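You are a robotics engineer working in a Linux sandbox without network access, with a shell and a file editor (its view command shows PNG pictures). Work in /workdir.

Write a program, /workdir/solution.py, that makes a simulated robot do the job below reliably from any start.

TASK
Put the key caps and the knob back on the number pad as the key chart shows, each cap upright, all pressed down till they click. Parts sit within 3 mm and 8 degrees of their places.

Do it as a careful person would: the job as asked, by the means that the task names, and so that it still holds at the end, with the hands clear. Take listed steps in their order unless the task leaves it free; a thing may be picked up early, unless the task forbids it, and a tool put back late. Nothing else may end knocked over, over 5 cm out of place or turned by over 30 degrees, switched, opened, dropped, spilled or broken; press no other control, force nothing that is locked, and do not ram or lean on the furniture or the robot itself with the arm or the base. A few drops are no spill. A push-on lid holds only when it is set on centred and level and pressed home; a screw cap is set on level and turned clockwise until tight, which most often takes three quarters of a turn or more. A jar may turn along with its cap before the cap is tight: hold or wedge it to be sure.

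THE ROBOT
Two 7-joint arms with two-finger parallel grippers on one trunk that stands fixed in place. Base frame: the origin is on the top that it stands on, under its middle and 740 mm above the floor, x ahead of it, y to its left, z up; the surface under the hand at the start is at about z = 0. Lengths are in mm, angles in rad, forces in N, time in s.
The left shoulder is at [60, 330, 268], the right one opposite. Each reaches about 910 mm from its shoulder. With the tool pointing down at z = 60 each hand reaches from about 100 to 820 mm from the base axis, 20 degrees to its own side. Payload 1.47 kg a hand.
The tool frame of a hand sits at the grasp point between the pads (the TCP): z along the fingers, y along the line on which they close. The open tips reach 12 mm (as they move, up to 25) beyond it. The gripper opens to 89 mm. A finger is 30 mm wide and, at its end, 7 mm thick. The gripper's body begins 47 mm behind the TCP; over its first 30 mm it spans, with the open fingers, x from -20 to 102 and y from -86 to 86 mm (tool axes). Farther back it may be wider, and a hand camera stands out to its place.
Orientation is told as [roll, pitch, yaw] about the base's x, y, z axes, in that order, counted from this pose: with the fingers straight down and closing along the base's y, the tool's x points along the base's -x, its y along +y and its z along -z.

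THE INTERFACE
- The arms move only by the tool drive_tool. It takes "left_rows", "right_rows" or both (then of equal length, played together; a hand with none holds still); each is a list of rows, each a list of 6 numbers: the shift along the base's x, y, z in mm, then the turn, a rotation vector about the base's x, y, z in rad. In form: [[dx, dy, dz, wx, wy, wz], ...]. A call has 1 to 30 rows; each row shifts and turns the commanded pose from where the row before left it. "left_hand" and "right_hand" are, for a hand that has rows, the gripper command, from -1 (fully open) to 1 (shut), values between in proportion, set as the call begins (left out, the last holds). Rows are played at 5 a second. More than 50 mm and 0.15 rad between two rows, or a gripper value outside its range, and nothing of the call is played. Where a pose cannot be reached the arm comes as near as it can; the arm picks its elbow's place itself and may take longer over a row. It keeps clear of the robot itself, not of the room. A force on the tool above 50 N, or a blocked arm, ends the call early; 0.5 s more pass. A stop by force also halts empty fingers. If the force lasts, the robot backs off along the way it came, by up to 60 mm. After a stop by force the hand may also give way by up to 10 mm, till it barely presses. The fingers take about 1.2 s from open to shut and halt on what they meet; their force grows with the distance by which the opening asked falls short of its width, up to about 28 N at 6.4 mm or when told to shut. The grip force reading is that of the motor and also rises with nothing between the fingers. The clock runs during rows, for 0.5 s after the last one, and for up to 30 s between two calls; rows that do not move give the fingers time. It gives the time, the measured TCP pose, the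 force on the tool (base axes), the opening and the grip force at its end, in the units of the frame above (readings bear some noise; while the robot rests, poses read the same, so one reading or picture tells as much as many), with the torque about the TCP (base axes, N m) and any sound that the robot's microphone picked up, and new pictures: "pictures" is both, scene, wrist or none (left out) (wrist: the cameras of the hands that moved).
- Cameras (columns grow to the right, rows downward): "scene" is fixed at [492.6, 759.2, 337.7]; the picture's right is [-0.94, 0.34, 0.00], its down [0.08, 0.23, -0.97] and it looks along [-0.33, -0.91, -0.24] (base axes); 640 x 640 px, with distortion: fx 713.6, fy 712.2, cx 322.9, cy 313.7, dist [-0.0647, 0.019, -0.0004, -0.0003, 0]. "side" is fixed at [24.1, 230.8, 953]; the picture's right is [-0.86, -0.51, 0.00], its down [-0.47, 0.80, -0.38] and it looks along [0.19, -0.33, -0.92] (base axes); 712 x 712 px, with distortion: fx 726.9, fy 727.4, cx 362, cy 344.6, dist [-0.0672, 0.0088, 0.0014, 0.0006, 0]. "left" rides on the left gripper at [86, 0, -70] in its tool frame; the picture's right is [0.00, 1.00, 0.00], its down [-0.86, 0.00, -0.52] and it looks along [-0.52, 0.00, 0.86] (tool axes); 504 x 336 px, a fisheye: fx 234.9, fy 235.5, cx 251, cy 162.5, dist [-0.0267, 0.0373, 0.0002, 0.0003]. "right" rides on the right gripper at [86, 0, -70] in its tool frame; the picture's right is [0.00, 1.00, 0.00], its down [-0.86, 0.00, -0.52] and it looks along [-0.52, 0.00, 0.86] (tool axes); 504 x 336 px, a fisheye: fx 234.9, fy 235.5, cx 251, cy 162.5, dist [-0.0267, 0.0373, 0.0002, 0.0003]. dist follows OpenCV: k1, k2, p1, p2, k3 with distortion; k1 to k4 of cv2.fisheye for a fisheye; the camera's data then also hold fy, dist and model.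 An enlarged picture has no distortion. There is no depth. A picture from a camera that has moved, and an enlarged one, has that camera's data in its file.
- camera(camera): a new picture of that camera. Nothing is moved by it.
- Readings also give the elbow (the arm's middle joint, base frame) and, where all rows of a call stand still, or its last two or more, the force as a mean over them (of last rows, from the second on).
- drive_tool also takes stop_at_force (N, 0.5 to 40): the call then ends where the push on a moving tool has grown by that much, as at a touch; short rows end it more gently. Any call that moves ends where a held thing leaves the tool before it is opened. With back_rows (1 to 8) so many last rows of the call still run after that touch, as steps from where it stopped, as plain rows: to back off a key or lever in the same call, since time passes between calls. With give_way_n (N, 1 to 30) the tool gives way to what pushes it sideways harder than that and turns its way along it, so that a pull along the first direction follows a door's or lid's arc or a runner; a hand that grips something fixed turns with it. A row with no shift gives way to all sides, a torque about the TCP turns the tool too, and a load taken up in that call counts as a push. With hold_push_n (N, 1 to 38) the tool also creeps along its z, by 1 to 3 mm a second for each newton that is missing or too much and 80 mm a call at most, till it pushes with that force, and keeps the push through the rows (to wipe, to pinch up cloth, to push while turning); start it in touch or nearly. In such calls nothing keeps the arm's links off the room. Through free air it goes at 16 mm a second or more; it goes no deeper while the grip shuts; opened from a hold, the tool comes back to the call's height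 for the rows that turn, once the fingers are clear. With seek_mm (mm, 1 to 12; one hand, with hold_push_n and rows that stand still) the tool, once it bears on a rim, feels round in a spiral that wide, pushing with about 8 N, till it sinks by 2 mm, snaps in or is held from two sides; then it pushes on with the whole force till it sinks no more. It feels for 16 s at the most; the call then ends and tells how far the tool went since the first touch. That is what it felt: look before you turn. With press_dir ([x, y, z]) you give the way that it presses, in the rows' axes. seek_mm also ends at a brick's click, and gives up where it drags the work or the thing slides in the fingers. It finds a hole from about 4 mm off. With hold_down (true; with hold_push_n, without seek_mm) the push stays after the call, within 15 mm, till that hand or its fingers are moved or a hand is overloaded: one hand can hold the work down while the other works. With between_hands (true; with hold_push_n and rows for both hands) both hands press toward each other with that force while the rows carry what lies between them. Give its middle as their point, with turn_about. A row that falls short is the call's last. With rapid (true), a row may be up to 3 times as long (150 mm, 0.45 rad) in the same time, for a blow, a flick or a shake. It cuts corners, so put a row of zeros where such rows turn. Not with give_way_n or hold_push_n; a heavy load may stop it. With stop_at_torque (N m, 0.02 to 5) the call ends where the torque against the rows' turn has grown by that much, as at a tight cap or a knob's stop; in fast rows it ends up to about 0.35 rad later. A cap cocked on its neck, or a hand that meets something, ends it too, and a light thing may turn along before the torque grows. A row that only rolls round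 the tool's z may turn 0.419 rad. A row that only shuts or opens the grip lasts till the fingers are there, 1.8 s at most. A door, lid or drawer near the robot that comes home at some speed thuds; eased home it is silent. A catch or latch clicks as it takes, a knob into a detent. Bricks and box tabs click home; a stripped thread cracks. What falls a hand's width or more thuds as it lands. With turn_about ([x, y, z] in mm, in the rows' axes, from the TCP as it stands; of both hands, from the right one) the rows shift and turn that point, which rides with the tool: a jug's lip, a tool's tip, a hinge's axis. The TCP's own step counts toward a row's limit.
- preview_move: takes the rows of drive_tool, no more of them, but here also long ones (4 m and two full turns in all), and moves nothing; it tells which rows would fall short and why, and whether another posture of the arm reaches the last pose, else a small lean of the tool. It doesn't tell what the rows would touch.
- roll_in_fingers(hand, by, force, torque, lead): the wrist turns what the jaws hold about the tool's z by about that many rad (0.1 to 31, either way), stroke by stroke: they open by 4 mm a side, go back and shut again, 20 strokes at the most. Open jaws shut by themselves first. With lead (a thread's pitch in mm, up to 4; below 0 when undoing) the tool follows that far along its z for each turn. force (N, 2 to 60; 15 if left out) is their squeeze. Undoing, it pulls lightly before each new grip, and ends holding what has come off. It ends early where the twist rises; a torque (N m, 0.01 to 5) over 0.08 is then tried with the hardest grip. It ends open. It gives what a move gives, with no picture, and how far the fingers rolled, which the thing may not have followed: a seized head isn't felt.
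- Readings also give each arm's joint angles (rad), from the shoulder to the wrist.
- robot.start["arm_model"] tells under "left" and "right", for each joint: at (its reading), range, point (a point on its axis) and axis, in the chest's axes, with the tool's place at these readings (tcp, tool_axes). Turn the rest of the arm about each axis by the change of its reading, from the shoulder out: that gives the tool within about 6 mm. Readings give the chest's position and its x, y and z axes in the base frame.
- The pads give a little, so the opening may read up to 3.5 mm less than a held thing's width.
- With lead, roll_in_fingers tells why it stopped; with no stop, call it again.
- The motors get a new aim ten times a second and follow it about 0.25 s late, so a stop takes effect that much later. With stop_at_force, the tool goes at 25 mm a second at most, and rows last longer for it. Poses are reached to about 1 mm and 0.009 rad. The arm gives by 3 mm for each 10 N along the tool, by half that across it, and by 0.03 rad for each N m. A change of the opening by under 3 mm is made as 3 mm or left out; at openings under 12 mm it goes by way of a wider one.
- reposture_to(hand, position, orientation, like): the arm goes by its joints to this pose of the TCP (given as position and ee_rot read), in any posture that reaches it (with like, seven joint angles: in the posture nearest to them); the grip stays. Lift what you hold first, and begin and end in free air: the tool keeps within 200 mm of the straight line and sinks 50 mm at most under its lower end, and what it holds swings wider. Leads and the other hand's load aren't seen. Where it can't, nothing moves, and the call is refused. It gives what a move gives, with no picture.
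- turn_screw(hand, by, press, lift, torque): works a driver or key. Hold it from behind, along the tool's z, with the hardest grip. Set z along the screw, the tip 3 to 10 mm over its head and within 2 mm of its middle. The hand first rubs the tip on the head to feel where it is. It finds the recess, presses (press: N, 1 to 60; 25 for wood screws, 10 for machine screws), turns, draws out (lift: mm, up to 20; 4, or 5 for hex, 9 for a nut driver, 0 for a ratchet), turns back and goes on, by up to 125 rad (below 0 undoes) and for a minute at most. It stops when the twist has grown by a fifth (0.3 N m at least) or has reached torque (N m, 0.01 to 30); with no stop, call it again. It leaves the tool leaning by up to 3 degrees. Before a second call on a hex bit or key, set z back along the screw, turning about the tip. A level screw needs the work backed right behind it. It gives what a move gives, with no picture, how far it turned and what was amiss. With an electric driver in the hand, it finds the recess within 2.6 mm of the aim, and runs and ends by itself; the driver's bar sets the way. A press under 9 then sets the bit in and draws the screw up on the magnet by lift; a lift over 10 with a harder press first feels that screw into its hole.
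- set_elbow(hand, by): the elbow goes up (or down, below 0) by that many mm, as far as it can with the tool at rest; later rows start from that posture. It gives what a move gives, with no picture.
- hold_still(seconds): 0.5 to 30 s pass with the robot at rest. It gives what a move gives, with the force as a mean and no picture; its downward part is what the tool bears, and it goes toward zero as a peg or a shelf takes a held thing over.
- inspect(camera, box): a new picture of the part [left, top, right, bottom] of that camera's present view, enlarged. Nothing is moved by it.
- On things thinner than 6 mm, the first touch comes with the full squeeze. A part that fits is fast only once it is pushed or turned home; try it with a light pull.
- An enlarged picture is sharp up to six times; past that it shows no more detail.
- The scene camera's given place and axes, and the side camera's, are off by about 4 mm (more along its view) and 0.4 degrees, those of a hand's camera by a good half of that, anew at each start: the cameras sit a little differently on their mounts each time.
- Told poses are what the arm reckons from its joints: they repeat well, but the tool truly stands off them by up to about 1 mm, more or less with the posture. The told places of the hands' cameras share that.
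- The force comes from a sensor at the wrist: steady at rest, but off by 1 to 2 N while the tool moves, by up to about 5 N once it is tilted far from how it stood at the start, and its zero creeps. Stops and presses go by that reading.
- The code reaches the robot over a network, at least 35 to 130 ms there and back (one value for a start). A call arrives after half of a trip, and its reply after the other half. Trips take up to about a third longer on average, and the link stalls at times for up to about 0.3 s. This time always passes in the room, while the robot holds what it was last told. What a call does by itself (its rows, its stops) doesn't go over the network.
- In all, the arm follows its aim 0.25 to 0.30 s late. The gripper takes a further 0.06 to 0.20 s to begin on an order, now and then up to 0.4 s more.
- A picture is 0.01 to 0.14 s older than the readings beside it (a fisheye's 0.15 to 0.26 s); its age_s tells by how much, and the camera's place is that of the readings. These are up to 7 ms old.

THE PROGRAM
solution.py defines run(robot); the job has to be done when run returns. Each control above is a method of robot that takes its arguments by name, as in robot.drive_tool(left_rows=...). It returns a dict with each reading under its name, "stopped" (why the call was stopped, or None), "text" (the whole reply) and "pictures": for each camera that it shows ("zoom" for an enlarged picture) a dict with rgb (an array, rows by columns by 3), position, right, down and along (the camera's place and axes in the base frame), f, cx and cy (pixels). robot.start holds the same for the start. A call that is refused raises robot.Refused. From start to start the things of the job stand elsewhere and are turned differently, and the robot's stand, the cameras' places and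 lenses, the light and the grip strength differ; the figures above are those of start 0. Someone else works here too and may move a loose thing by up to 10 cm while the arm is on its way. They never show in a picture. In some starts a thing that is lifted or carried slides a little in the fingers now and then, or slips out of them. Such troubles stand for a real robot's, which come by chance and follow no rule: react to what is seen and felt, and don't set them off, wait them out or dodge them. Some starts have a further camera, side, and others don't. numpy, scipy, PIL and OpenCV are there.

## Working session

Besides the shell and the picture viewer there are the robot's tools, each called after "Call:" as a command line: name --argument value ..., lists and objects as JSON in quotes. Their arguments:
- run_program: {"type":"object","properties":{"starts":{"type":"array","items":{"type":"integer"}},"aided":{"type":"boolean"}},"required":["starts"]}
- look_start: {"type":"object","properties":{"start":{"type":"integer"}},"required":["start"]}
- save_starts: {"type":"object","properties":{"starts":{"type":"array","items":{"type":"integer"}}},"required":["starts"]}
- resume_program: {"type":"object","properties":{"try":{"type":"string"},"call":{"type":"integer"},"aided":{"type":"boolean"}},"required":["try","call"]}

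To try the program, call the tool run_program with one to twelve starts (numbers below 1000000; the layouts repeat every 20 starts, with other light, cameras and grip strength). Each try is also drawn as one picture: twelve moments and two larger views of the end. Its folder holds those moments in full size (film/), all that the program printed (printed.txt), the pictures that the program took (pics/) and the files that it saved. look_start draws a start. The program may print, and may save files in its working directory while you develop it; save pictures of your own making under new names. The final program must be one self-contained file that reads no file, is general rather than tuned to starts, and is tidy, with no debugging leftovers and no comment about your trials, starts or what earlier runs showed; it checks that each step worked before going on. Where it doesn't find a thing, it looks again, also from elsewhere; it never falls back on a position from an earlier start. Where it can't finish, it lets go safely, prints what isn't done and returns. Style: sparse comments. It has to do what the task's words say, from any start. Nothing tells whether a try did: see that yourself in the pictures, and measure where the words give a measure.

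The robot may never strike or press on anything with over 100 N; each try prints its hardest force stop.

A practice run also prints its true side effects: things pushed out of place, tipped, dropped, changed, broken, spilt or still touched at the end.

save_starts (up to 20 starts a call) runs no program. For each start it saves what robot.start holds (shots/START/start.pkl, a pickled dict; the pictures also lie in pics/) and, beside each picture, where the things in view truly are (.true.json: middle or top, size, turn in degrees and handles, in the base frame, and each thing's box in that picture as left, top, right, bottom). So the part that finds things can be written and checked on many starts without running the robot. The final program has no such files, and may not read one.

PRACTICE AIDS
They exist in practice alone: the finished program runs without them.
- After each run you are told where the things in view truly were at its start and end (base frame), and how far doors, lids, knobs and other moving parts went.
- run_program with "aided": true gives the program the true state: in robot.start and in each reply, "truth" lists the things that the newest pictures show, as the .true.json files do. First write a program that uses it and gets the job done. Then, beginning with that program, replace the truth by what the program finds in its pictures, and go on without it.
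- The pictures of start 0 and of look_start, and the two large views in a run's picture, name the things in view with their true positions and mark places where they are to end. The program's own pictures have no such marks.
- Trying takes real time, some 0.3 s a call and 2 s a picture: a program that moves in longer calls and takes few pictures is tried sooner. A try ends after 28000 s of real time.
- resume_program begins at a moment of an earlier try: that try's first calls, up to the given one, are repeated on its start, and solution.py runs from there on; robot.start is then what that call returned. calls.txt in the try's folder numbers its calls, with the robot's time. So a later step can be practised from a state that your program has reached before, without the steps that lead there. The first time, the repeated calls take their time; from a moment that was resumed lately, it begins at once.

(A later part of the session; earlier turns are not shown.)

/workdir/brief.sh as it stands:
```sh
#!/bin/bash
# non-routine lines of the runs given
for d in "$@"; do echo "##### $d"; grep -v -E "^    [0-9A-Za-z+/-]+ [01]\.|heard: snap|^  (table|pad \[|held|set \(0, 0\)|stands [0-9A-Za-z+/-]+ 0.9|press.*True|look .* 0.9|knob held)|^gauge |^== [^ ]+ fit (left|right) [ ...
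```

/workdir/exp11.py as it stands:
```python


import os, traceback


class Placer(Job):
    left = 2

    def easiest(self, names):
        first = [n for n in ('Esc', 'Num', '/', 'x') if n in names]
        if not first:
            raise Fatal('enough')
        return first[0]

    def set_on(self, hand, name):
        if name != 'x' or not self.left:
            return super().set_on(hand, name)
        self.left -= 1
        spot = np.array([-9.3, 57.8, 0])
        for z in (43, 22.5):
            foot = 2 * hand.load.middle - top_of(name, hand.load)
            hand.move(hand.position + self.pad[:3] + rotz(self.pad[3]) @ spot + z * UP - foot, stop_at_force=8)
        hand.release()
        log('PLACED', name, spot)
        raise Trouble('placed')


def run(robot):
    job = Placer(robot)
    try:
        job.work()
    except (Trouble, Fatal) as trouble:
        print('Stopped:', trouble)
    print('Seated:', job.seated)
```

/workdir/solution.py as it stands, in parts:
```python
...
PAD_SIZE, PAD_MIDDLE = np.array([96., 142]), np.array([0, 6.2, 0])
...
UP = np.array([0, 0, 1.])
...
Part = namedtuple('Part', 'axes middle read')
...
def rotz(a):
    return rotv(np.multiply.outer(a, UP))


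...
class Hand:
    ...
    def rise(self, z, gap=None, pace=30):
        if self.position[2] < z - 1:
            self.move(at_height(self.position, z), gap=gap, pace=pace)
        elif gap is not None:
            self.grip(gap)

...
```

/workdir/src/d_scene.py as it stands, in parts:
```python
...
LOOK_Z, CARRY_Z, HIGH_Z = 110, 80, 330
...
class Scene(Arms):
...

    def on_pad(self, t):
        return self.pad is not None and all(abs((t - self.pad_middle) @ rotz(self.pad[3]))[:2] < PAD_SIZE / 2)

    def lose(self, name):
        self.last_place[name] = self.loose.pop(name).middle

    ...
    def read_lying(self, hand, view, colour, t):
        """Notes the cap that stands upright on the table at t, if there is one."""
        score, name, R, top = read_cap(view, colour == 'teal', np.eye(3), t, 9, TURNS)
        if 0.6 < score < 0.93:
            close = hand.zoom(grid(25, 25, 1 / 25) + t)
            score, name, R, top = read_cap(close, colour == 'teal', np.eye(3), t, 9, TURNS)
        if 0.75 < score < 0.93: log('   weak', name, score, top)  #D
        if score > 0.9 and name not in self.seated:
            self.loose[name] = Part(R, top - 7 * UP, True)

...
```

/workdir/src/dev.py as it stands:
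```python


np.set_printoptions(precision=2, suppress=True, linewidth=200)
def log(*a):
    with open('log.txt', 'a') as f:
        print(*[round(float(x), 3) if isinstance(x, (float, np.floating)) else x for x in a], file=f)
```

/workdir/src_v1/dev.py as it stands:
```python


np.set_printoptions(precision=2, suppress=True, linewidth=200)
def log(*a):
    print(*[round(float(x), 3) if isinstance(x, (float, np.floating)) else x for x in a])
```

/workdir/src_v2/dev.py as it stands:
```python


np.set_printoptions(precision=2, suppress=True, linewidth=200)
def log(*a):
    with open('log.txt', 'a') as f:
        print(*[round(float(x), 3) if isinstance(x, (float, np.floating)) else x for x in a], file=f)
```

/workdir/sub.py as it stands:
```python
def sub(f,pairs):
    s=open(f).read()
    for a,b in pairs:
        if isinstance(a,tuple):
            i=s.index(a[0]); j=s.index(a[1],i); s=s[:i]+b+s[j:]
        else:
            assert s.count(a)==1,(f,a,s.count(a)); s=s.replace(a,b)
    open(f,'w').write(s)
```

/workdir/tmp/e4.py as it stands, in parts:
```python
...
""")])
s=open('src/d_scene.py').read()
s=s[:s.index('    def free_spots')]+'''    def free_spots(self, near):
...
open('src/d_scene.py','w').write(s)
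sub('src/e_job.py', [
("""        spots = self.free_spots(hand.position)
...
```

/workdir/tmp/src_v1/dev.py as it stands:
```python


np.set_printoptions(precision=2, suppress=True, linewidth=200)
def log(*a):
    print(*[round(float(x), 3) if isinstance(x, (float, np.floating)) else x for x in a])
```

Call:
run_program --starts '[0,1,5,17]'

```text
start 0: the program ran to its end; ended at 661 s after 439 calls; force stops 0; side effects: np key divide is still touched; np key times is still touched; picture: runs/026_start0/film.png
truly, at the start (base frame, mm): number pad middle [274.0, 2.0, 15.0], turned -90.0 degrees; volume knob middle [426.0, -72.0, 9.0], turned 124.0 degrees; key cap middle [373.0, -105.0, 7.0], turned -57.0 degrees; key cap middle [212.0, -107.0, 7.0], turned -91.0 degrees; key cap middle [313.0, 157.0, 7.0], turned 164.0 degrees; key cap middle [367.0, 191.0, 7.0], turned -114.0 degrees; key cap middle [358.0, -172.0, 7.0], turned -174.0 degrees; key cap middle [142.0, -123.0, 7.0], turned 11.0 degrees; key cap middle [275.0, 159.0, 7.0], turned 172.0 degrees; key cap middle [164.0, -8.0, 7.0], turned -62.0 degrees; long key cap middle [419.0, -154.0, 7.0], turned -93.0 degrees; key cap middle [76.0, 69.0, 7.0], turned 100.0 degrees; key cap middle [194.0, -188.0, 7.0], turned 11.0 degrees; key cap middle [241.0, 233.0, 7.0], turned -177.0 degrees; key cap middle [382.0, 22.0, 7.0], turned 172.0 degrees; key cap middle [109.0, 12.0, 7.0], turned -156.0 degrees
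truly, at the end (base frame, mm): number pad middle [274.0, 2.0, 15.0], turned -90.0 degrees; volume knob middle [426.0, -72.0, 9.0], turned 124.0 degrees; key cap middle [328.0, 31.0, 25.0], turned -90.0 degrees; key cap middle [306.0, 31.0, 25.0], turned -90.0 degrees; key cap middle [306.0, 12.0, 25.0], turned -90.0 degrees; key cap middle [306.0, -7.0, 25.0], turned -89.0 degrees; key cap middle [358.0, -172.0, 7.0], turned -174.0 degrees; key cap middle [142.0, -123.0, 7.0], turned 11.0 degrees; key cap middle [275.0, 159.0, 7.0], turned 172.0 degrees; key cap middle [164.0, -8.0, 7.0], turned -62.0 degrees; long key cap middle [419.0, -154.0, 7.0], turned -93.0 degrees; key cap middle [76.0, 69.0, 7.0], turned 100.0 degrees; key cap middle [194.0, -188.0, 7.0], turned 11.0 degrees; key cap middle [241.0, 233.0, 7.0], turned -177.0 degrees; key cap middle [382.0, 22.0, 7.0], turned 172.0 degrees; key cap middle [109.0, 12.0, 7.0], turned -156.0 degrees
Stopped: enough
Seated: {'/', 'x', 'Num', 'Esc'}

start 1: the program ran to its end; ended at 664 s after 400 calls; force stops 0; side effects: np key times is still touched; picture: runs/026_start1/film.png
truly, at the start (base frame, mm): number pad middle [302.0, 87.0, 15.0], turned -104.0 degrees; volume knob middle [487.0, -78.0, 9.0], turned 27.0 degrees; key cap middle [349.0, -3.0, 7.0], turned -75.0 degrees; key cap middle [190.0, 51.0, 7.0], turned -57.0 degrees; key cap middle [353.0, 241.0, 7.0], turned 172.0 degrees; key cap middle [350.0, 332.0, 7.0], turned -107.0 degrees; key cap middle [371.0, -51.0, 7.0], turned -166.0 degrees; key cap middle [313.0, -119.0, 7.0], turned -17.0 degrees; key cap middle [358.0, 290.0, 7.0], turned -147.0 degrees; key cap middle [301.0, 190.0, 7.0], turned -77.0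 degrees; long key cap middle [428.0, -166.0, 7.0], turned -37.0 degrees; key cap middle [212.0, 199.0, 7.0], turned 43.0 degrees; key cap middle [251.0, -17.0, 7.0], turned 1.0 degrees; key cap middle [211.0, 294.0, 7.0], turned 139.0 degrees; key cap middle [374.0, 193.0, 7.0], turned -83.0 degrees; key cap middle [195.0, 94.0, 7.0], turned 164.0 degrees
truly, at the end (base frame, mm): number pad middle [302.0, 87.0, 15.0], turned -104.0 degrees; volume knob middle [487.0, -78.0, 9.0], turned 27.0 degrees; key cap middle [361.0, 102.0, 25.0], turned -104.0 degrees; key cap middle [340.0, 107.0, 25.0], turned -103.0 degrees; key cap middle [335.0, 89.0, 25.0], turned -102.0 degrees; key cap middle [331.0, 70.0, 25.0], turned -101.0 degrees; key cap middle [371.0, -51.0, 7.0], turned -166.0 degrees; key cap middle [313.0, -119.0, 7.0], turned -17.0 degrees; key cap middle [358.0, 290.0, 7.0], turned -147.0 degrees; key cap middle [301.0, 190.0, 7.0], turned -77.0 degrees; long key cap middle [428.0, -166.0, 7.0], turned -37.0 degrees; key cap middle [212.0, 199.0, 7.0], turned 43.0 degrees; key cap middle [251.0, -17.0, 7.0], turned 1.0 degrees; key cap middle [211.0, 294.0, 7.0], turned 139.0 degrees; key cap middle [374.0, 193.0, 7.0], turned -83.0 degrees; key cap middle [195.0, 94.0, 7.0], turned 164.0 degrees
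Stopped: enough
Seated: {'Esc', 'x', 'Num', '/'}

start 5: the program ran to its end; ended at 645 s after 455 calls; force stops 0; side effects: np key times is still touched; picture: runs/026_start5/film.png
truly, at the start (base frame, mm): number pad middle [274.0, 91.0, 15.0], turned -110.0 degrees; volume knob middle [387.0, -75.0, 9.0], turned -166.0 degrees; key cap middle [399.0, 56.0, 7.0], turned -128.0 degrees; key cap middle [160.0, 96.0, 7.0], turned -76.0 degrees; key cap middle [394.0, 215.0, 7.0], turned 109.0 degrees; key cap middle [293.0, 233.0, 7.0], turned -81.0 degrees; key cap middle [349.0, -74.0, 7.0], turned -152.0 degrees; key cap middle [163.0, -24.0, 7.0], turned -9.0 degrees; key cap middle [340.0, 247.0, 7.0], turned 170.0 degrees; key cap middle [255.0, 217.0, 7.0], turned -46.0 degrees; long key cap middle [365.0, -127.0, 7.0], turned -71.0 degrees; key cap middle [49.0, 204.0, 7.0], turned 95.0 degrees; key cap middle [233.0, -52.0, 7.0], turned -18.0 degrees; key cap middle [146.0, 227.0, 7.0], turned -18.0 degrees; key cap middle [318.0, 190.0, 7.0], turned 94.0 degrees; key cap middle [153.0, 168.0, 7.0], turned 71.0 degrees
truly, at the end (base frame, mm): number pad middle [274.0, 91.0, 15.0], turned -110.0 degrees; volume knob middle [387.0, -75.0, 9.0], turned -166.0 degrees; key cap middle [334.0, 100.0, 25.0], turned -110.0 degrees; key cap middle [313.0, 108.0, 25.0], turned -109.0 degrees; key cap middle [307.0, 90.0, 25.0], turned -110.0 degrees; key cap middle [301.0, 72.0, 25.0], turned -105.0 degrees; key cap middle [349.0, -74.0, 7.0], turned -152.0 degrees; key cap middle [163.0, -24.0, 7.0], turned -9.0 degrees; key cap middle [340.0, 247.0, 7.0], turned 170.0 degrees; key cap middle [255.0, 217.0, 7.0], turned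 -46.0 degrees; long key cap middle [365.0, -127.0, 7.0], turned -71.0 degrees; key cap middle [49.0, 204.0, 7.0], turned 95.0 degrees; key cap middle [233.0, -52.0, 7.0], turned -18.0 degrees; key cap middle [146.0, 227.0, 7.0], turned -18.0 degrees; key cap middle [318.0, 190.0, 7.0], turned 94.0 degrees; key cap middle [153.0, 168.0, 7.0], turned 71.0 degrees
Stopped: enough
Seated: {'Num', 'Esc', '/', 'x'}

start 17: the program ran to its end; ended at 398 s after 275 calls; force stops 0; side effects: none; picture: runs/026_start17/film.png
truly, at the start (base frame, mm): number pad middle [293.0, -4.0, 15.0], turned -115.0 degrees; volume knob middle [401.0, -143.0, 9.0], turned 78.0 degrees; key cap middle [430.0, 8.0, 7.0], turned -51.0 degrees; key cap middle [146.0, -43.0, 7.0], turned -66.0 degrees; key cap middle [427.0, 121.0, 7.0], turned 155.0 degrees; key cap middle [247.0, 215.0, 7.0], turned -97.0 degrees; key cap middle [422.0, -89.0, 7.0], turned -151.0 degrees; key cap middle [345.0, -127.0, 7.0], turned 23.0 degrees; key cap middle [365.0, 113.0, 7.0], turned 171.0 degrees; key cap middle [293.0, 105.0, 7.0], turned -59.0 degrees; long key cap middle [370.0, -232.0, 7.0], turned -91.0 degrees; key cap middle [157.0, 201.0, 7.0], turned -100.0 degrees; key cap middle [415.0, -51.0, 7.0], turned 5.0 degrees; key cap middle [384.0, 167.0, 7.0], turned 176.0 degrees; key cap middle [422.0, 71.0, 7.0], turned -58.0 degrees; key cap middle [177.0, 52.0, 7.0], turned -156.0 degrees
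truly, at the end (base frame, mm): number pad middle [293.0, -4.0, 15.0], turned -115.0 degrees; volume knob middle [401.0, -143.0, 9.0], turned 78.0 degrees; key cap middle [353.0, 0.0, 25.0], turned -115.0 degrees; key cap middle [333.0, 9.0, 25.0], turned -115.0 degrees; key cap middle [325.0, -9.0, 25.0], turned -113.0 degrees; key cap middle [356.0, -33.0, 21.0], turned -115.0 degrees; key cap middle [422.0, -89.0, 7.0], turned -151.0 degrees; key cap middle [345.0, -127.0, 7.0], turned 23.0 degrees; key cap middle [365.0, 113.0, 7.0], turned 171.0 degrees; key cap middle [293.0, 105.0, 7.0], turned -59.0 degrees; long key cap middle [370.0, -232.0, 7.0], turned -91.0 degrees; key cap middle [157.0, 201.0, 7.0], turned -100.0 degrees; key cap middle [415.0, -51.0, 7.0], turned 5.0 degrees; key cap middle [384.0, 167.0, 7.0], turned 176.0 degrees; key cap middle [422.0, 71.0, 7.0], turned -58.0 degrees; key cap middle [177.0, 52.0, 7.0], turned -156.0 degrees
Stopped: enough
Seated: {'Esc', '/', 'Num'}
```

```bash
cd /workdir && for s in 0 1 5 17; do W=175 ./brief.sh runs/026_start$s | grep -v -E "no view|^outline|^pad \[|^gauged|^chart|^read|^found|^ knob 0\.[6-9]|^ took|weak|placed|^ reads|shape knob|'stopped" | sed -E 's/(shift|drag|fit) (left|right) ([0-9.]+) \[[^]]*\]/\1 \2 \3/; s/^ shape (\S+) \[[^]]*\]/ shape \1/'; done; cp $(ls runs/026_start17/pics/*_zoom.png | tail -1) tmp/v.png
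```

```text
##### runs/026_start0
TROUBLE / the grip missed [315.4 156.5 36.8] 12.1
PLACED x [-9.3 57.8 0. ]
 shape x 4 0.5 [315.52 308.01 14.38] tilt 107.072
 shape x 4 0.541 [328.04 10.38 19.97] tilt 0.686
 shape x 4 0.597 [327.44 11.28 20.4 ] tilt 3.744
== x drag left 116.132 [329.2 10.92 55.78] [18.57 -7.44 0. ] 312.7
 drag from [-0.1 -1.02 1.12] [-1.4 0.4 0.5]
 drag to [19.7 -6.82 1.52] [-0.4 1.2 4.3]
 shape x 4 0.634 [341.27 5.2 21.21] tilt 1.522
 shape x 4 0.706 [342.01 4.58 20.65] tilt 0.799
== x shift left 49.318 [352.94 1.65 41.02] 21.917 385.7
 put down x 0.0 2.935 [ 0.63 -0.75 -1.3 ] [ 305.59 -110.73 6.46] tilt 0.799
PLACED x [-9.3 57.8 0. ]
 shape x 4 0.549 [324.5 12.13 21.05] tilt 89.957
 shape x 4 0.624 [325.44 12.01 20.33] tilt 2.219
== x drag right 119.453 [326.88 10.97 55.73] [18.57 -7.42 0. ] 115.5
 drag from [1.22 0.53 0.17] [0. 0. 1.2]
 drag to [19.02 -5.87 0.67] [-0.7 0.3 3.4]
 shape x 4 0.648 [339.01 7.08 21.97] tilt 0.792
 shape x 4 0.654 [339.36 6.84 20.81] tilt 2.655
== x shift right 63.33 [339.55 6.67 47.66] 24.35 588.0
 put down x 0.5 3.22 [ 0.65 0.06 -0.52] [ 305.79 -109.98 6.79] tilt 3.104
Stopped: enough
Seated: {'/', 'x', 'Num', 'Esc'}
##### runs/026_start1
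== x shift right 22.279 [351.87 332.32 29.43] 18.0 179.6
 put down x 0.25 8.736 [ 0.35 0.38 -0.42] [ 350.34 -184.54 7.04] tilt 0.307
PLACED x [-9.3 57.8 0. ]
 shape x 4 0.651 [354.39 85.52 21.1 ] tilt 1.336
 shape x 4 0.669 [354.98 85.11 20.73] tilt 0.962
== x drag right 115.424 [356.18 84.86 56.11] [ 10.44 -17.06 0. ] 301.4
 drag from [-0.68 -0.66 0.69] [0.2 0.3 1.3]
 drag to [ 9.12 -17.56 0.59] [-0.5 1.2 3.3]
 shape x 4 0.55 [363.85 71.74 21.11] tilt 0.927
 shape x 4 0.686 [364.14 71.26 21.12] tilt 0.393
== x shift right 58.269 [374.6 68.25 43.9 ] 18.0 373.9
 put down x 0.0 9.271 [ 0.44 0.81 -0.37] [ 350.4 -184.08 7.16] tilt 0.565
PLACED x [-9.3 57.8 0. ]
 shape x 4 0.581 [353.76 85.99 20.74] tilt 90.015
 shape x 4 0.648 [355.06 85.41 20.63] tilt 4.628
== x drag left 120.583 [355.38 84.36 55.98] [ 10.44 -17.06 0. ] 60.1
 drag from [ 0.62 0.24 -0.08] [ 0.7 -0.6 0.2]
 drag to [ 10.72 -15.96 -0.18] [0.1 1.4 3.8]
 shape x 4 0.699 [363.2 70.88 21.34] tilt 0.583
 shape x 4 0.732 [363.69 70.7 20.88] tilt 0.671
== x shift left 61.768 [360.54 58.48 47.94] 18.0 580.7
 put down x 0.75 11.329 [ 1.22 -0.49 -0.21] [ 246.21 -110.41 6.88] tilt 0.421
Stopped: enough
Seated: {'Esc', 'x', 'Num', '/'}
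##### runs/026_start5
PLACED x [-9.3 57.8 0. ]
 shape x 4 0.574 [324.6 83.87 20.32] tilt 88.97
 shape x 4 0.669 [326.06 83.2 20.94] tilt 1.322
== x drag right 113.987 [327.24 82.93 56.32] [ 8.45 -18.13 0. ] 251.8
 drag from [-0.14 -0.03 0.48] [ 0.3 -0.1 1.1]
 drag to [ 7.76 -17.23 0.28] [-0.4 1.1 2.9]
 shape x 4 0.519 [333.14 65.89 20.75] tilt 8.898
 shape x 4 0.777 [334. 65.75 21.24] tilt 0.231
== x shift right 35.886 [335.24 65.42 44.87] 18.0 320.3
 put down x -0.45 7.522 [-0.41 -0.54 -0.35] [289.59 -20.54 7.03] tilt 0.231
PLACED x [-9.3 57.8 0. ]
 shape x 4 0.599 [324.41 83.71 20.4 ] tilt 1.09
 shape x 4 0.633 [324.63 83.12 21.4 ] tilt 2.851
== x drag left 116.245 [324.13 81.9 56.8 ] [ 8.47 -18.12 0. ] 59.9
 drag from [ 0.87 -0.5 0.2 ] [ 0. -0.3 0.6]
 drag to [ 9.47 -17.9 -0.1 ] [-0.3 0.7 2.8]
 shape x 3 0.359 [ 609.27 -162.86 15.35] tilt 73.681
 shape x 3 0.32 [ 604.04 -159.87 13.37] tilt 72.453
 shape x 3 0.344 [ 613.68 -158.8 10.77] tilt 117.474
 shape x 4 0.564 [332.67 65.84 19.89] tilt 1.485
 shape x 4 0.702 [332.94 65.52 21.51] tilt 0.464
== x shift left 36.75 [333.74 68.41 48.4 ] 18.0 492.6
 put down x -0.45 8.622 [0.28 0.6 0.46] [290.25 -19.52 7.53] tilt 0.354
Stopped: enough
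Seated: {'Num', 'Esc', '/', 'x'}
##### runs/026_start17
TROUBLE Num it slipped out of the fingers [213.3 -22.9 79.7] 11.7
 shape Num 4 0.695 [152.62 -38.86 6.8 ] tilt 95.542
== Num shift left 35.213 [148.19 -40.42 29.43] 18.045 161.6
 put down Num 1.0 8.709 [ 0.23 0.12 -0.19] [ 290.25 -199.92 14.26] tilt 23.753
PLACED x [-9.3 57.8 0. ]
 shape x 4 0.617 [342.52 -20.72 21.21] tilt 3.109
 shape x 4 0.738 [342.82 -20.3 21.27] tilt 0.671
== x drag right 114.059 [343.18 -21.59 56.65] [ 13.55 -14.71 0. ] 370.9
 drag from [ 0.32 -0.41 0.55] [0.6 0.3 0.9]
 drag to [ 14.52 -13.51 0.75] [0.1 1.3 3.2]
no plan x [355.4 -34.83 7. ]
Stopped: enough
Seated: {'Esc', '/', 'Num'}
```

View /workdir/tmp/v.png

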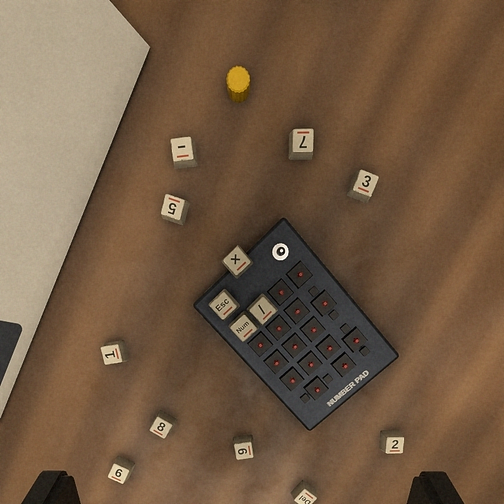

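```bash
cd /workdir && grep -n "on_pad" src/*.py && python3 - <<'E'
from sub import sub
sub('src/d_scene.py',[
(("    def on_pad(self, t):","    def lose("),'''    def on_pad(self, t, margin=0):
        half = PAD_SIZE / 2 + margin
        return self.pad is not None and all(abs((t - self.pad_middle) @ rotz(self.pad[3]))[:2] < half)

'''),
("        if score > 0.9 and name not in self.seated:\n            self.loose[name] = Part(R, top - 7 * UP, True)",
 "        if score > 0.9 and name not in self.seated and not self.on_pad(top, 8):\n            self.loose[name] = Part(R, top - 7 * UP, True)"),
])
sub('src/e_job.py',[
("""        print('Stopped:', trouble)
""","""        print('Stopped:', trouble)
    for hand in job.hands:
        with suppress(Trouble):
            hand.rise(LOOK_Z)
"""),
])
E
python3 build.py final; awk 'length>120{print FNR": "$0}' solution.py; sed -n '/^def run/,$p' solution.py; python3 build.py dev exp11.py
```

```text
src/d_scene.py:182:    def on_pad(self, t):
src/d_scene.py:246:        seeds = [(colour, t) for colour, t in seeds if covered(t) and not self.on_pad(t) and not self.fixed[cells(t)]]
src/d_scene.py:309:        self.unclear = [seed for seed in self.unclear if not self.on_pad(seed[1])]
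def run(robot):
    job = Job(robot)
    try:
        job.work()
    except (Trouble, Fatal, robot.Refused) as trouble:
        print('Stopped:', trouble)
    for hand in job.hands:
        with suppress(Trouble):
            hand.rise(LOOK_Z)
    left = [name for name in USUAL if name not in job.seated]
    print('Not seated: ' + ', '.join(left) if left else 'All parts are seated.')
```

Call:
run_program --starts '[17,37,9,13]'

```text
start 17: the program ran to its end; ended at 623 s after 393 calls; force stops 0; side effects: np key divide is still touched; np key times is still touched; picture: runs/027_start17/film.png
truly, at the start (base frame, mm): number pad middle [293.0, -4.0, 15.0], turned -115.0 degrees; volume knob middle [401.0, -143.0, 9.0], turned 78.0 degrees; key cap middle [430.0, 8.0, 7.0], turned -51.0 degrees; key cap middle [146.0, -43.0, 7.0], turned -66.0 degrees; key cap middle [427.0, 121.0, 7.0], turned 155.0 degrees; key cap middle [247.0, 215.0, 7.0], turned -97.0 degrees; key cap middle [422.0, -89.0, 7.0], turned -151.0 degrees; key cap middle [345.0, -127.0, 7.0], turned 23.0 degrees; key cap middle [365.0, 113.0, 7.0], turned 171.0 degrees; key cap middle [293.0, 105.0, 7.0], turned -59.0 degrees; long key cap middle [370.0, -232.0, 7.0], turned -91.0 degrees; key cap middle [157.0, 201.0, 7.0], turned -100.0 degrees; key cap middle [415.0, -51.0, 7.0], turned 5.0 degrees; key cap middle [384.0, 167.0, 7.0], turned 176.0 degrees; key cap middle [422.0, 71.0, 7.0], turned -58.0 degrees; key cap middle [177.0, 52.0, 7.0], turned -156.0 degrees
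truly, at the end (base frame, mm): number pad middle [293.0, -4.0, 15.0], turned -115.0 degrees; volume knob middle [401.0, -143.0, 9.0], turned 78.0 degrees; key cap middle [353.0, -1.0, 25.0], turned -115.0 degrees; key cap middle [333.0, 9.0, 25.0], turned -113.0 degrees; key cap middle [325.0, -9.0, 25.0], turned -116.0 degrees; key cap middle [317.0, -26.0, 25.0], turned -115.0 degrees; key cap middle [422.0, -89.0, 7.0], turned -151.0 degrees; key cap middle [345.0, -127.0, 7.0], turned 23.0 degrees; key cap middle [365.0, 113.0, 7.0], turned 171.0 degrees; key cap middle [293.0, 105.0, 7.0], turned -59.0 degrees; long key cap middle [370.0, -232.0, 7.0], turned -91.0 degrees; key cap middle [157.0, 201.0, 7.0], turned -100.0 degrees; key cap middle [415.0, -51.0, 7.0], turned 5.0 degrees; key cap middle [384.0, 167.0, 7.0], turned 176.0 degrees; key cap middle [422.0, 71.0, 7.0], turned -58.0 degrees; key cap middle [177.0, 52.0, 7.0], turned -156.0 degrees
Stopped: enough
Seated: {'Esc', 'x', '/', 'Num'}

start 37: the program ran to its end; ended at 470 s after 323 calls; force stops 0; side effects: none; picture: runs/027_start37/film.png
truly, at the start (base frame, mm): number pad middle [293.0, -4.0, 15.0], turned -115.0 degrees; volume knob middle [401.0, -143.0, 9.0], turned 78.0 degrees; key cap middle [430.0, 8.0, 7.0], turned -51.0 degrees; key cap middle [146.0, -43.0, 7.0], turned -65.0 degrees; key cap middle [427.0, 121.0, 7.0], turned 155.0 degrees; key cap middle [247.0, 215.0, 7.0], turned -97.0 degrees; key cap middle [422.0, -89.0, 7.0], turned -151.0 degrees; key cap middle [345.0, -127.0, 7.0], turned 23.0 degrees; key cap middle [365.0, 113.0, 7.0], turned 171.0 degrees; key cap middle [293.0, 106.0, 7.0], turned -59.0 degrees; long key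 cap middle [370.0, -232.0, 7.0], turned -91.0 degrees; key cap middle [157.0, 201.0, 7.0], turned -100.0 degrees; key cap middle [415.0, -51.0, 7.0], turned 5.0 degrees; key cap middle [384.0, 167.0, 7.0], turned 176.0 degrees; key cap middle [422.0, 71.0, 7.0], turned -58.0 degrees; key cap middle [177.0, 52.0, 7.0], turned -156.0 degrees
truly, at the end (base frame, mm): number pad middle [293.0, -4.0, 15.0], turned -115.0 degrees; volume knob middle [401.0, -143.0, 9.0], turned 78.0 degrees; key cap middle [353.0, 0.0, 25.0], turned -115.0 degrees; key cap middle [333.0, 9.0, 25.0], turned -115.0 degrees; key cap middle [325.0, -8.0, 25.0], turned -114.0 degrees; key cap middle [342.0, -14.0, 21.0], turned -114.0 degrees; key cap middle [422.0, -89.0, 7.0], turned -151.0 degrees; key cap middle [345.0, -127.0, 7.0], turned 23.0 degrees; key cap middle [365.0, 113.0, 7.0], turned 171.0 degrees; key cap middle [293.0, 106.0, 7.0], turned -59.0 degrees; long key cap middle [370.0, -232.0, 7.0], turned -91.0 degrees; key cap middle [157.0, 201.0, 7.0], turned -100.0 degrees; key cap middle [415.0, -51.0, 7.0], turned 5.0 degrees; key cap middle [384.0, 167.0, 7.0], turned 176.0 degrees; key cap middle [422.0, 71.0, 7.0], turned -58.0 degrees; key cap middle [177.0, 52.0, 7.0], turned -156.0 degrees
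Stopped: enough
Seated: {'/', 'Esc', 'Num'}

start 9: the program ran to its end; ended at 620 s after 389 calls; force stops 0; side effects: np key divide is still touched; np key times is still touched; picture: runs/027_start9/film.png
truly, at the start (base frame, mm): number pad middle [340.0, -22.0, 15.0], turned -75.0 degrees; volume knob middle [427.0, -184.0, 9.0], turned 159.0 degrees; key cap middle [341.0, -133.0, 7.0], turned -103.0 degrees; key cap middle [199.0, -69.0, 7.0], turned -43.0 degrees; key cap middle [437.0, 161.0, 7.0], turned 170.0 degrees; key cap middle [409.0, 256.0, 7.0], turned 63.0 degrees; key cap middle [258.0, -214.0, 7.0], turned -149.0 degrees; key cap middle [262.0, -168.0, 7.0], turned -35.0 degrees; key cap middle [311.0, 149.0, 7.0], turned -142.0 degrees; key cap middle [228.0, 35.0, 7.0], turned -68.0 degrees; long key cap middle [408.0, -134.0, 7.0], turned -87.0 degrees; key cap middle [154.0, 218.0, 7.0], turned 60.0 degrees; key cap middle [202.0, -180.0, 7.0], turned 14.0 degrees; key cap middle [178.0, 154.0, 7.0], turned -88.0 degrees; key cap middle [377.0, 82.0, 7.0], turned 49.0 degrees; key cap middle [238.0, 90.0, 7.0], turned -175.0 degrees
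truly, at the end (base frame, mm): number pad middle [340.0, -22.0, 15.0], turned -75.0 degrees; volume knob middle [427.0, -184.0, 9.0], turned 159.0 degrees; key cap middle [384.0, 19.0, 25.0], turned -75.0 degrees; key cap middle [363.0, 14.0, 25.0], turned -75.0 degrees; key cap middle [368.0, -5.0, 25.0], turned -75.0 degrees; key cap middle [373.0, -23.0, 25.0], turned -75.0 degrees; key cap middle [258.0, -214.0, 7.0], turned -149.0 degrees; key cap middle [262.0, -168.0, 7.0], turned -35.0 degrees; key cap middle [311.0, 149.0, 7.0], turned -142.0 degrees; key cap middle [228.0, 35.0, 7.0], turned -68.0 degrees; long key cap middle [408.0, -134.0, 7.0], turned -87.0 degrees; key cap middle [154.0, 218.0, 7.0], turned 60.0 degrees; key cap middle [202.0, -180.0, 7.0], turned 14.0 degrees; key cap middle [178.0, 154.0, 7.0], turned -88.0 degrees; key cap middle [377.0, 82.0, 7.0], turned 49.0 degrees; key cap middle [238.0, 90.0, 7.0], turned -175.0 degrees
Stopped: enough
Seated: {'x', 'Num', 'Esc', '/'}

start 13: the program ran to its end; ended at 750 s after 486 calls; force stops 0; side effects: np key divide is still touched; np key times is still touched; picture: runs/027_start13/film.png
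truly, at the start (base frame, mm): number pad middle [344.0, -56.0, 15.0], turned -110.0 degrees; volume knob middle [410.0, -191.0, 9.0], turned 82.0 degrees; key cap middle [370.0, -172.0, 7.0], turned -92.0 degrees; key cap middle [171.0, -107.0, 7.0], turned -69.0 degrees; key cap middle [396.0, 99.0, 7.0], turned 139.0 degrees; key cap middle [332.0, 198.0, 7.0], turned -104.0 degrees; key cap middle [322.0, -259.0, 7.0], turned -145.0 degrees; key cap middle [126.0, -162.0, 7.0], turned -38.0 degrees; key cap middle [177.0, 47.0, 7.0], turned -171.0 degrees; key cap middle [342.0, 80.0, 7.0], turned -109.0 degrees; long key cap middle [377.0, -277.0, 7.0], turned -59.0 degrees; key cap middle [246.0, 181.0, 7.0], turned 39.0 degrees; key cap middle [310.0, -218.0, 7.0], turned -14.0 degrees; key cap middle [298.0, 122.0, 7.0], turned -174.0 degrees; key cap middle [345.0, 122.0, 7.0], turned -122.0 degrees; key cap middle [232.0, -33.0, 7.0], turned 156.0 degrees
truly, at the end (base frame, mm): number pad middle [344.0, -55.0, 15.0], turned -109.0 degrees; volume knob middle [410.0, -191.0, 9.0], turned 82.0 degrees; key cap middle [404.0, -46.0, 25.0], turned -109.0 degrees; key cap middle [384.0, -39.0, 25.0], turned -110.0 degrees; key cap middle [377.0, -57.0, 25.0], turned -110.0 degrees; key cap middle [371.0, -75.0, 25.0], turned -110.0 degrees; key cap middle [322.0, -259.0, 7.0], turned -145.0 degrees; key cap middle [126.0, -162.0, 7.0], turned -38.0 degrees; key cap middle [177.0, 47.0, 7.0], turned -171.0 degrees; key cap middle [342.0, 80.0, 7.0], turned -109.0 degrees; long key cap middle [377.0, -277.0, 7.0], turned -59.0 degrees; key cap middle [246.0, 181.0, 7.0], turned 39.0 degrees; key cap middle [310.0, -218.0, 7.0], turned -14.0 degrees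; key cap middle [298.0, 122.0, 7.0], turned -174.0 degrees; key cap middle [345.0, 122.0, 7.0], turned -122.0 degrees; key cap middle [232.0, -33.0, 7.0], turned 156.0 degrees
Stopped: enough
Seated: {'Num', '/', 'x', 'Esc'}
```

```bash
cd /workdir && for s in 37 17 9 13; do W=175 ./brief.sh runs/027_start$s | grep -v -E "no view|^outline|^pad \[|^gauged|^chart|^read|^found|^ knob 0\.[6-9]|^ took|weak|placed|shape knob|'stopped|put down" | sed -E 's/(shift|drag|fit) (left|right) ([0-9.]+) \[[^]]*\]/\1 \2 \3/'; done; python3 - <<'E'
import cv2,glob,numpy as np
fs=sorted(glob.glob('runs/027_start37/pics/*_zoom.png'))[-12:]
a=[cv2.resize(cv2.imread(f),(330,330)) for f in fs]
cv2.imwrite('tmp/v.png',np.vstack([np.hstack(a[i:i+4]) for i in (0,4,8)]))
E
```

```text
##### runs/027_start37
PLACED x [-9.3 57.8 0. ]
 shape x [292.75 -3.33 25. ] 4 0.614 [345.23 -16.97 21.07] tilt 1.548
 shape x [345.23 -16.97 21.07] 4 0.667 [345.18 -17.15 20.24] tilt 0.737
 reads x 0.997
== x drag right 115.817 [346.54 -16.91 55.61] [ 6.97 -18.75 0. ] 276.6
 drag from [-0.24 0.71 1.39] [0.1 0.2 0.2]
 drag to [ 7.46 -17.79 0.99] [-0.3 1.1 2.4]
 shape x [292.75 -3.33 25. ] 4 0.665 [352.65 -36.23 21.63] tilt 0.884
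 shape x [352.65 -36.23 21.63] 4 0.721 [352.68 -36.36 20.27] tilt 0.498
 reads x 0.997
== x shift left 36.524 [354.2 -32.76 47.39] 18.0 190.4
PLACED x [-9.3 57.8 0. ]
 shape x [292.69 -4.16 25. ] 4 0.539 [341.13 -15.15 21.28] tilt 90.021
 shape x [341.13 -15.15 21.28] 4 0.544 [341.87 -15.31 20.06] tilt 85.946
no plan x [341.87 -15.31 20.06]
Stopped: enough
Seated: {'/', 'Esc', 'Num'}
##### runs/027_start17
PLACED x [-9.3 57.8 0. ]
 shape x [290.62 -3.82 25. ] 4 0.574 [341.02 -18.36 21.46] tilt 1.965
 shape x [341.02 -18.36 21.46] 4 0.682 [341.25 -17.59 21. ] tilt 0.977
 reads x 0.996
== x drag right 116.486 [342.69 -18.07 56.37] [ 6.86 -18.79 0. ] 275.4
 drag from [-0.09 0.17 0.73] [0.2 0.3 0.9]
 drag to [ 6.71 -18.13 0.63] [-0.1 1.1 3.1]
 shape x [290.62 -3.82 25. ] 4 0.561 [347.91 -37.58 21.01] tilt 1.121
 shape x [347.91 -37.58 21.01] 4 0.695 [347.93 -36.87 20.75] tilt 1.153
 reads x 0.997
== x shift right 42.29 [343.98 -44.57 47.5 ] 18.001 346.8
PLACED x [-9.3 57.8 0. ]
 shape x [291.01 -3.94 25. ] 4 0.486 [342.63 -16.79 23.26] tilt 98.804
 shape x [342.63 -16.79 23.26] 4 0.698 [343.23 -17.15 21.04] tilt 0.097
 reads x 0.997
== x drag left 118.464 [343.35 -18.25 56.42] [ 6.86 -18.79 0. ] 193.2
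 drag from [ 0.35 -0.55 -0.32] [ 0.6 -1.2 0.7]
 drag to [ 6.85 -18.95 -0.52] [0.3 0. 2.2]
 shape x [291.01 -3.94 25. ] 4 0.671 [349.35 -35.15 21.84] tilt 0.733
 shape x [349.35 -35.15 21.84] 4 0.605 [350.29 -34.73 19.6 ] tilt 0.845
 reads x 0.997
== x shift left 48.951 [351.27 -35.53 45.6 ] 18.001 539.4
Stopped: enough
Seated: {'Esc', 'x', '/', 'Num'}
##### runs/027_start9
PLACED x [-9.3 57.8 0. ]
 shape x [339.92 -21.81 25. ] 4 0.652 [389.24 -0.24 19.99] tilt 0.977
 shape x [389.24 -0.24 19.99] 4 0.651 [389.96 -0.43 19.82] tilt 1.362
 reads x 0.997
== x drag left 114.984 [391.3 -0.88 55.19] [19.84 -2.51 0. ] 273.9
 drag from [0. 0.18 1.71] [-0.5 0.3 1.4]
 drag to [21. -1.52 2.11] [-0.2 1. 3.7]
 shape x [339.92 -21.81 25. ] 4 0.621 [404.22 -3.38 20.13] tilt 0.593
 shape x [404.22 -3.38 20.13] 4 0.589 [405.17 -3.72 20.14] tilt 0.187
 reads x 0.997
== x shift left 48.389 [414.48 -4.44 44.12] 21.92 347.0
PLACED x [-9.3 57.8 0. ]
 shape x [341.03 -21.92 25. ] 4 0.535 [386.77 1.29 21.24] tilt 91.876
 shape x [386.77 1.29 21.24] 4 0.616 [387.76 0.5 20.35] tilt 1.844
 reads x 0.996
== x drag right 122.136 [389.47 0.01 55.75] [17.35 -9.95 0. ] 119.0
 drag from [0.13 0.19 1.25] [ 0.2 -0.4 0.4]
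 drag to [17.23 -9.41 0.75] [-0.5 0.6 2.6]
 shape x [341.03 -21.92 25. ] 4 0.532 [404.73 -8.8 21.73] tilt 2.642
 shape x [404.73 -8.8 21.73] 4 0.755 [403.5 -8.68 21.37] tilt 1.015
 reads x 0.997
== x shift right 67.284 [403.42 -8.87 50.24] 21.917 542.8
Stopped: enough
Seated: {'x', 'Num', 'Esc', '/'}
##### runs/027_start13
TROUBLE Esc the grip missed [ 369.7 -170.8 36.5] 12.1
PLACED x [-9.3 57.8 0. ]
 shape x [344.8 -54.98 25. ] 4 0.565 [396.99 -64.93 19.9 ] tilt 2.749
 shape x [396.99 -64.93 19.9 ] 4 0.718 [397.12 -64.83 20.16] tilt 0.88
 reads x 0.997
== x drag left 115.85 [398.71 -65.29 55.54] [ 14.89 -13.35 0. ] 300.6
 drag from [-0.01 -0.21 0.96] [-0.1 -0.2 1.6]
 drag to [ 16.19 -12.61 1.36] [1.2 1.5 4.3]
 shape x [344.8 -54.98 25. ] 4 0.619 [407.79 -75.69 19.96] tilt 0.441
 shape x [407.79 -75.69 19.96] 4 0.497 [413.25 -73.14 22.45] tilt 150.842
 shape x [344.8 -54.98 25. ] 4 0.519 [407.57 -76.38 19.74] tilt 0.77
 shape x [407.57 -76.38 19.74] 4 0.492 [414.88 -74.24 25.59] tilt 140.653
 shape x [344.8 -54.98 25. ] 4 0.725 [406.78 -75.3 20.44] tilt 0.716
 shape x [406.78 -75.3 20.44] 4 0.635 [406.74 -75.13 21.43] tilt 0.876
 reads x 0.997
== x shift right 42.698 [414.85 -82.31 40.73] 21.917 482.7
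PLACED x [-9.3 57.8 0. ]
 shape x [344.41 -54.94 25. ] 4 0.532 [393.34 -62.63 20.78] tilt 90.029
 shape x [393.34 -62.63 20.78] 4 0.586 [394.35 -62.47 21.15] tilt 6.37
 reads x 0.973
== x drag right 117.348 [395.04 -63.34 56.51] [ 14.88 -13.36 0. ] 604.5
 drag from [-0.64 0.04 0.29] [-0.4 -0.1 0. ]
 drag to [ 14.06 -13.06 0.39] [-1.1 0.6 2.5]
 shape x [344.41 -54.94 25. ] 4 0.684 [407.76 -75.72 20.25] tilt 0.582
 shape x [407.76 -75.72 20.25] 4 0.608 [408.33 -75.4 20.92] tilt 1.259
 reads x 0.997
== x shift left 54.394 [412.81 -78.79 44.48] 21.916 448.1
Stopped: enough
Seated: {'Num', '/', 'x', 'Esc'}
```

View /workdir/tmp/v.png

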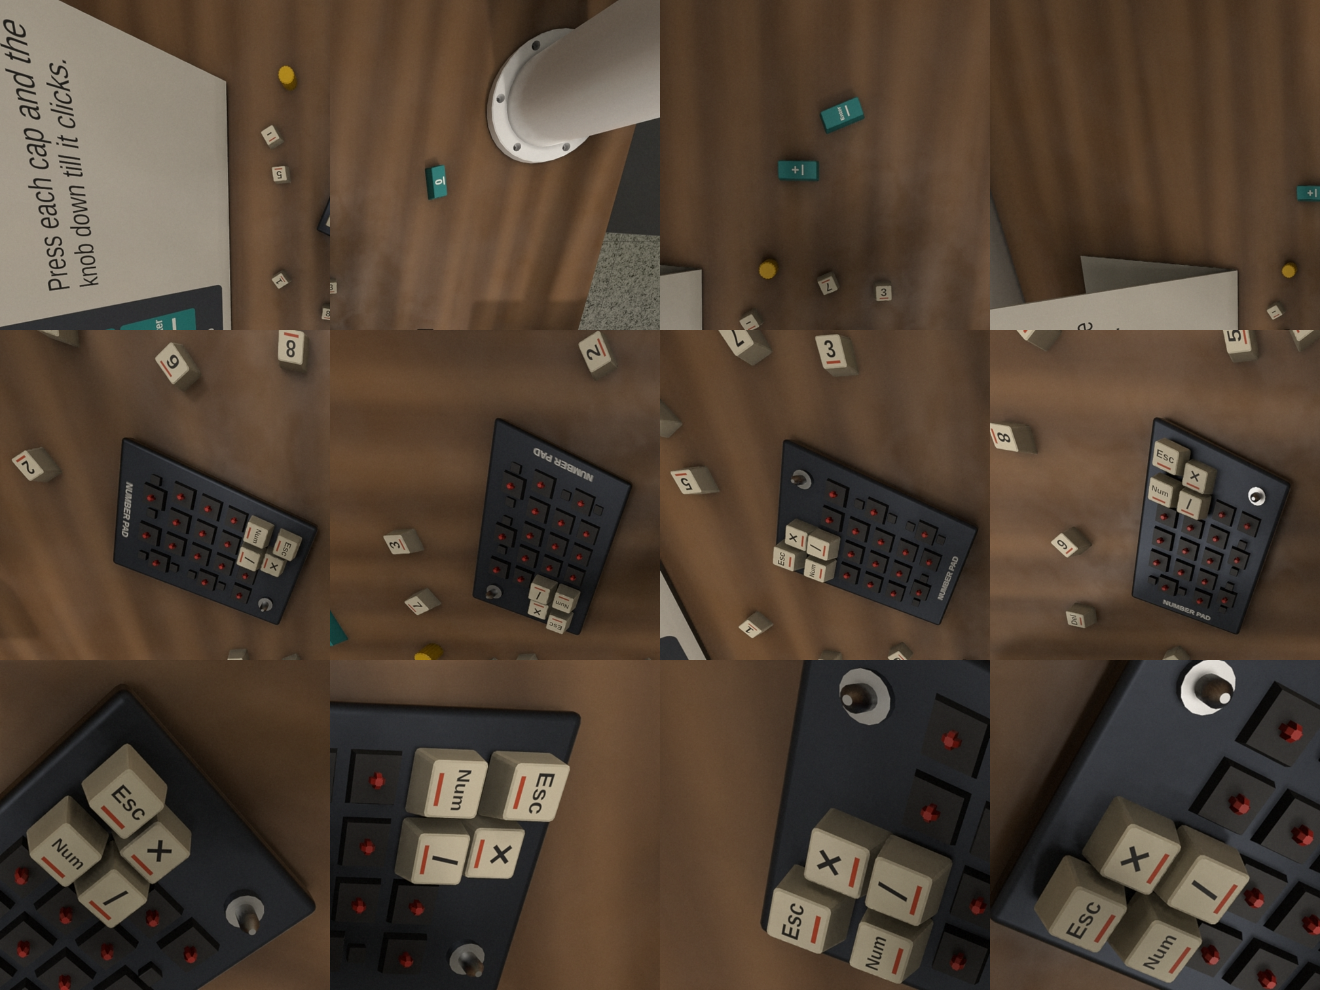

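```bash
cd /workdir && ls && wc -l src/*.py && cat build.py
```

```text
base_explore.py
brief.sh
build.py
build1.sh
devlib.py
droplib.py
drops.py
exp1.py
exp10.py
exp11.py
exp2.py
exp3.py
exp4.py
exp5.py
exp6.py
exp7.py
exp8.py
exp9.py
exp_common.py
lib1.py
lib1g.py
mont.py
pics
runs
shots
show.py
solution.py
src
src_v1
src_v2
start0
sub.py
tmp
tools_montage.py
  119 src/a_head.py
  363 src/b_vision.py
  262 src/c_arm.py
  424 src/d_scene.py
    6 src/dev.py
  442 src/e_job.py
 1616 total
import sys,re
files=['a_head','b_vision','c_arm','d_scene','e_job']
s=''.join(open(f'src/{f}.py').read() for f in files).replace('@@GLYPHS@@',open('tmp/glyphs.txt').read().strip())
mode=sys.argv[1] if len(sys.argv)>1 else 'dev'
if mode=='final':
    s=''.join(l for l in s.splitlines(True) if not l.rstrip().endswith('#D'))
else:
    s+=open('src/dev.py').read()
    if len(sys.argv)>2: s+=open(sys.argv[2]).read()
open('solution.py','w').write(s)
```

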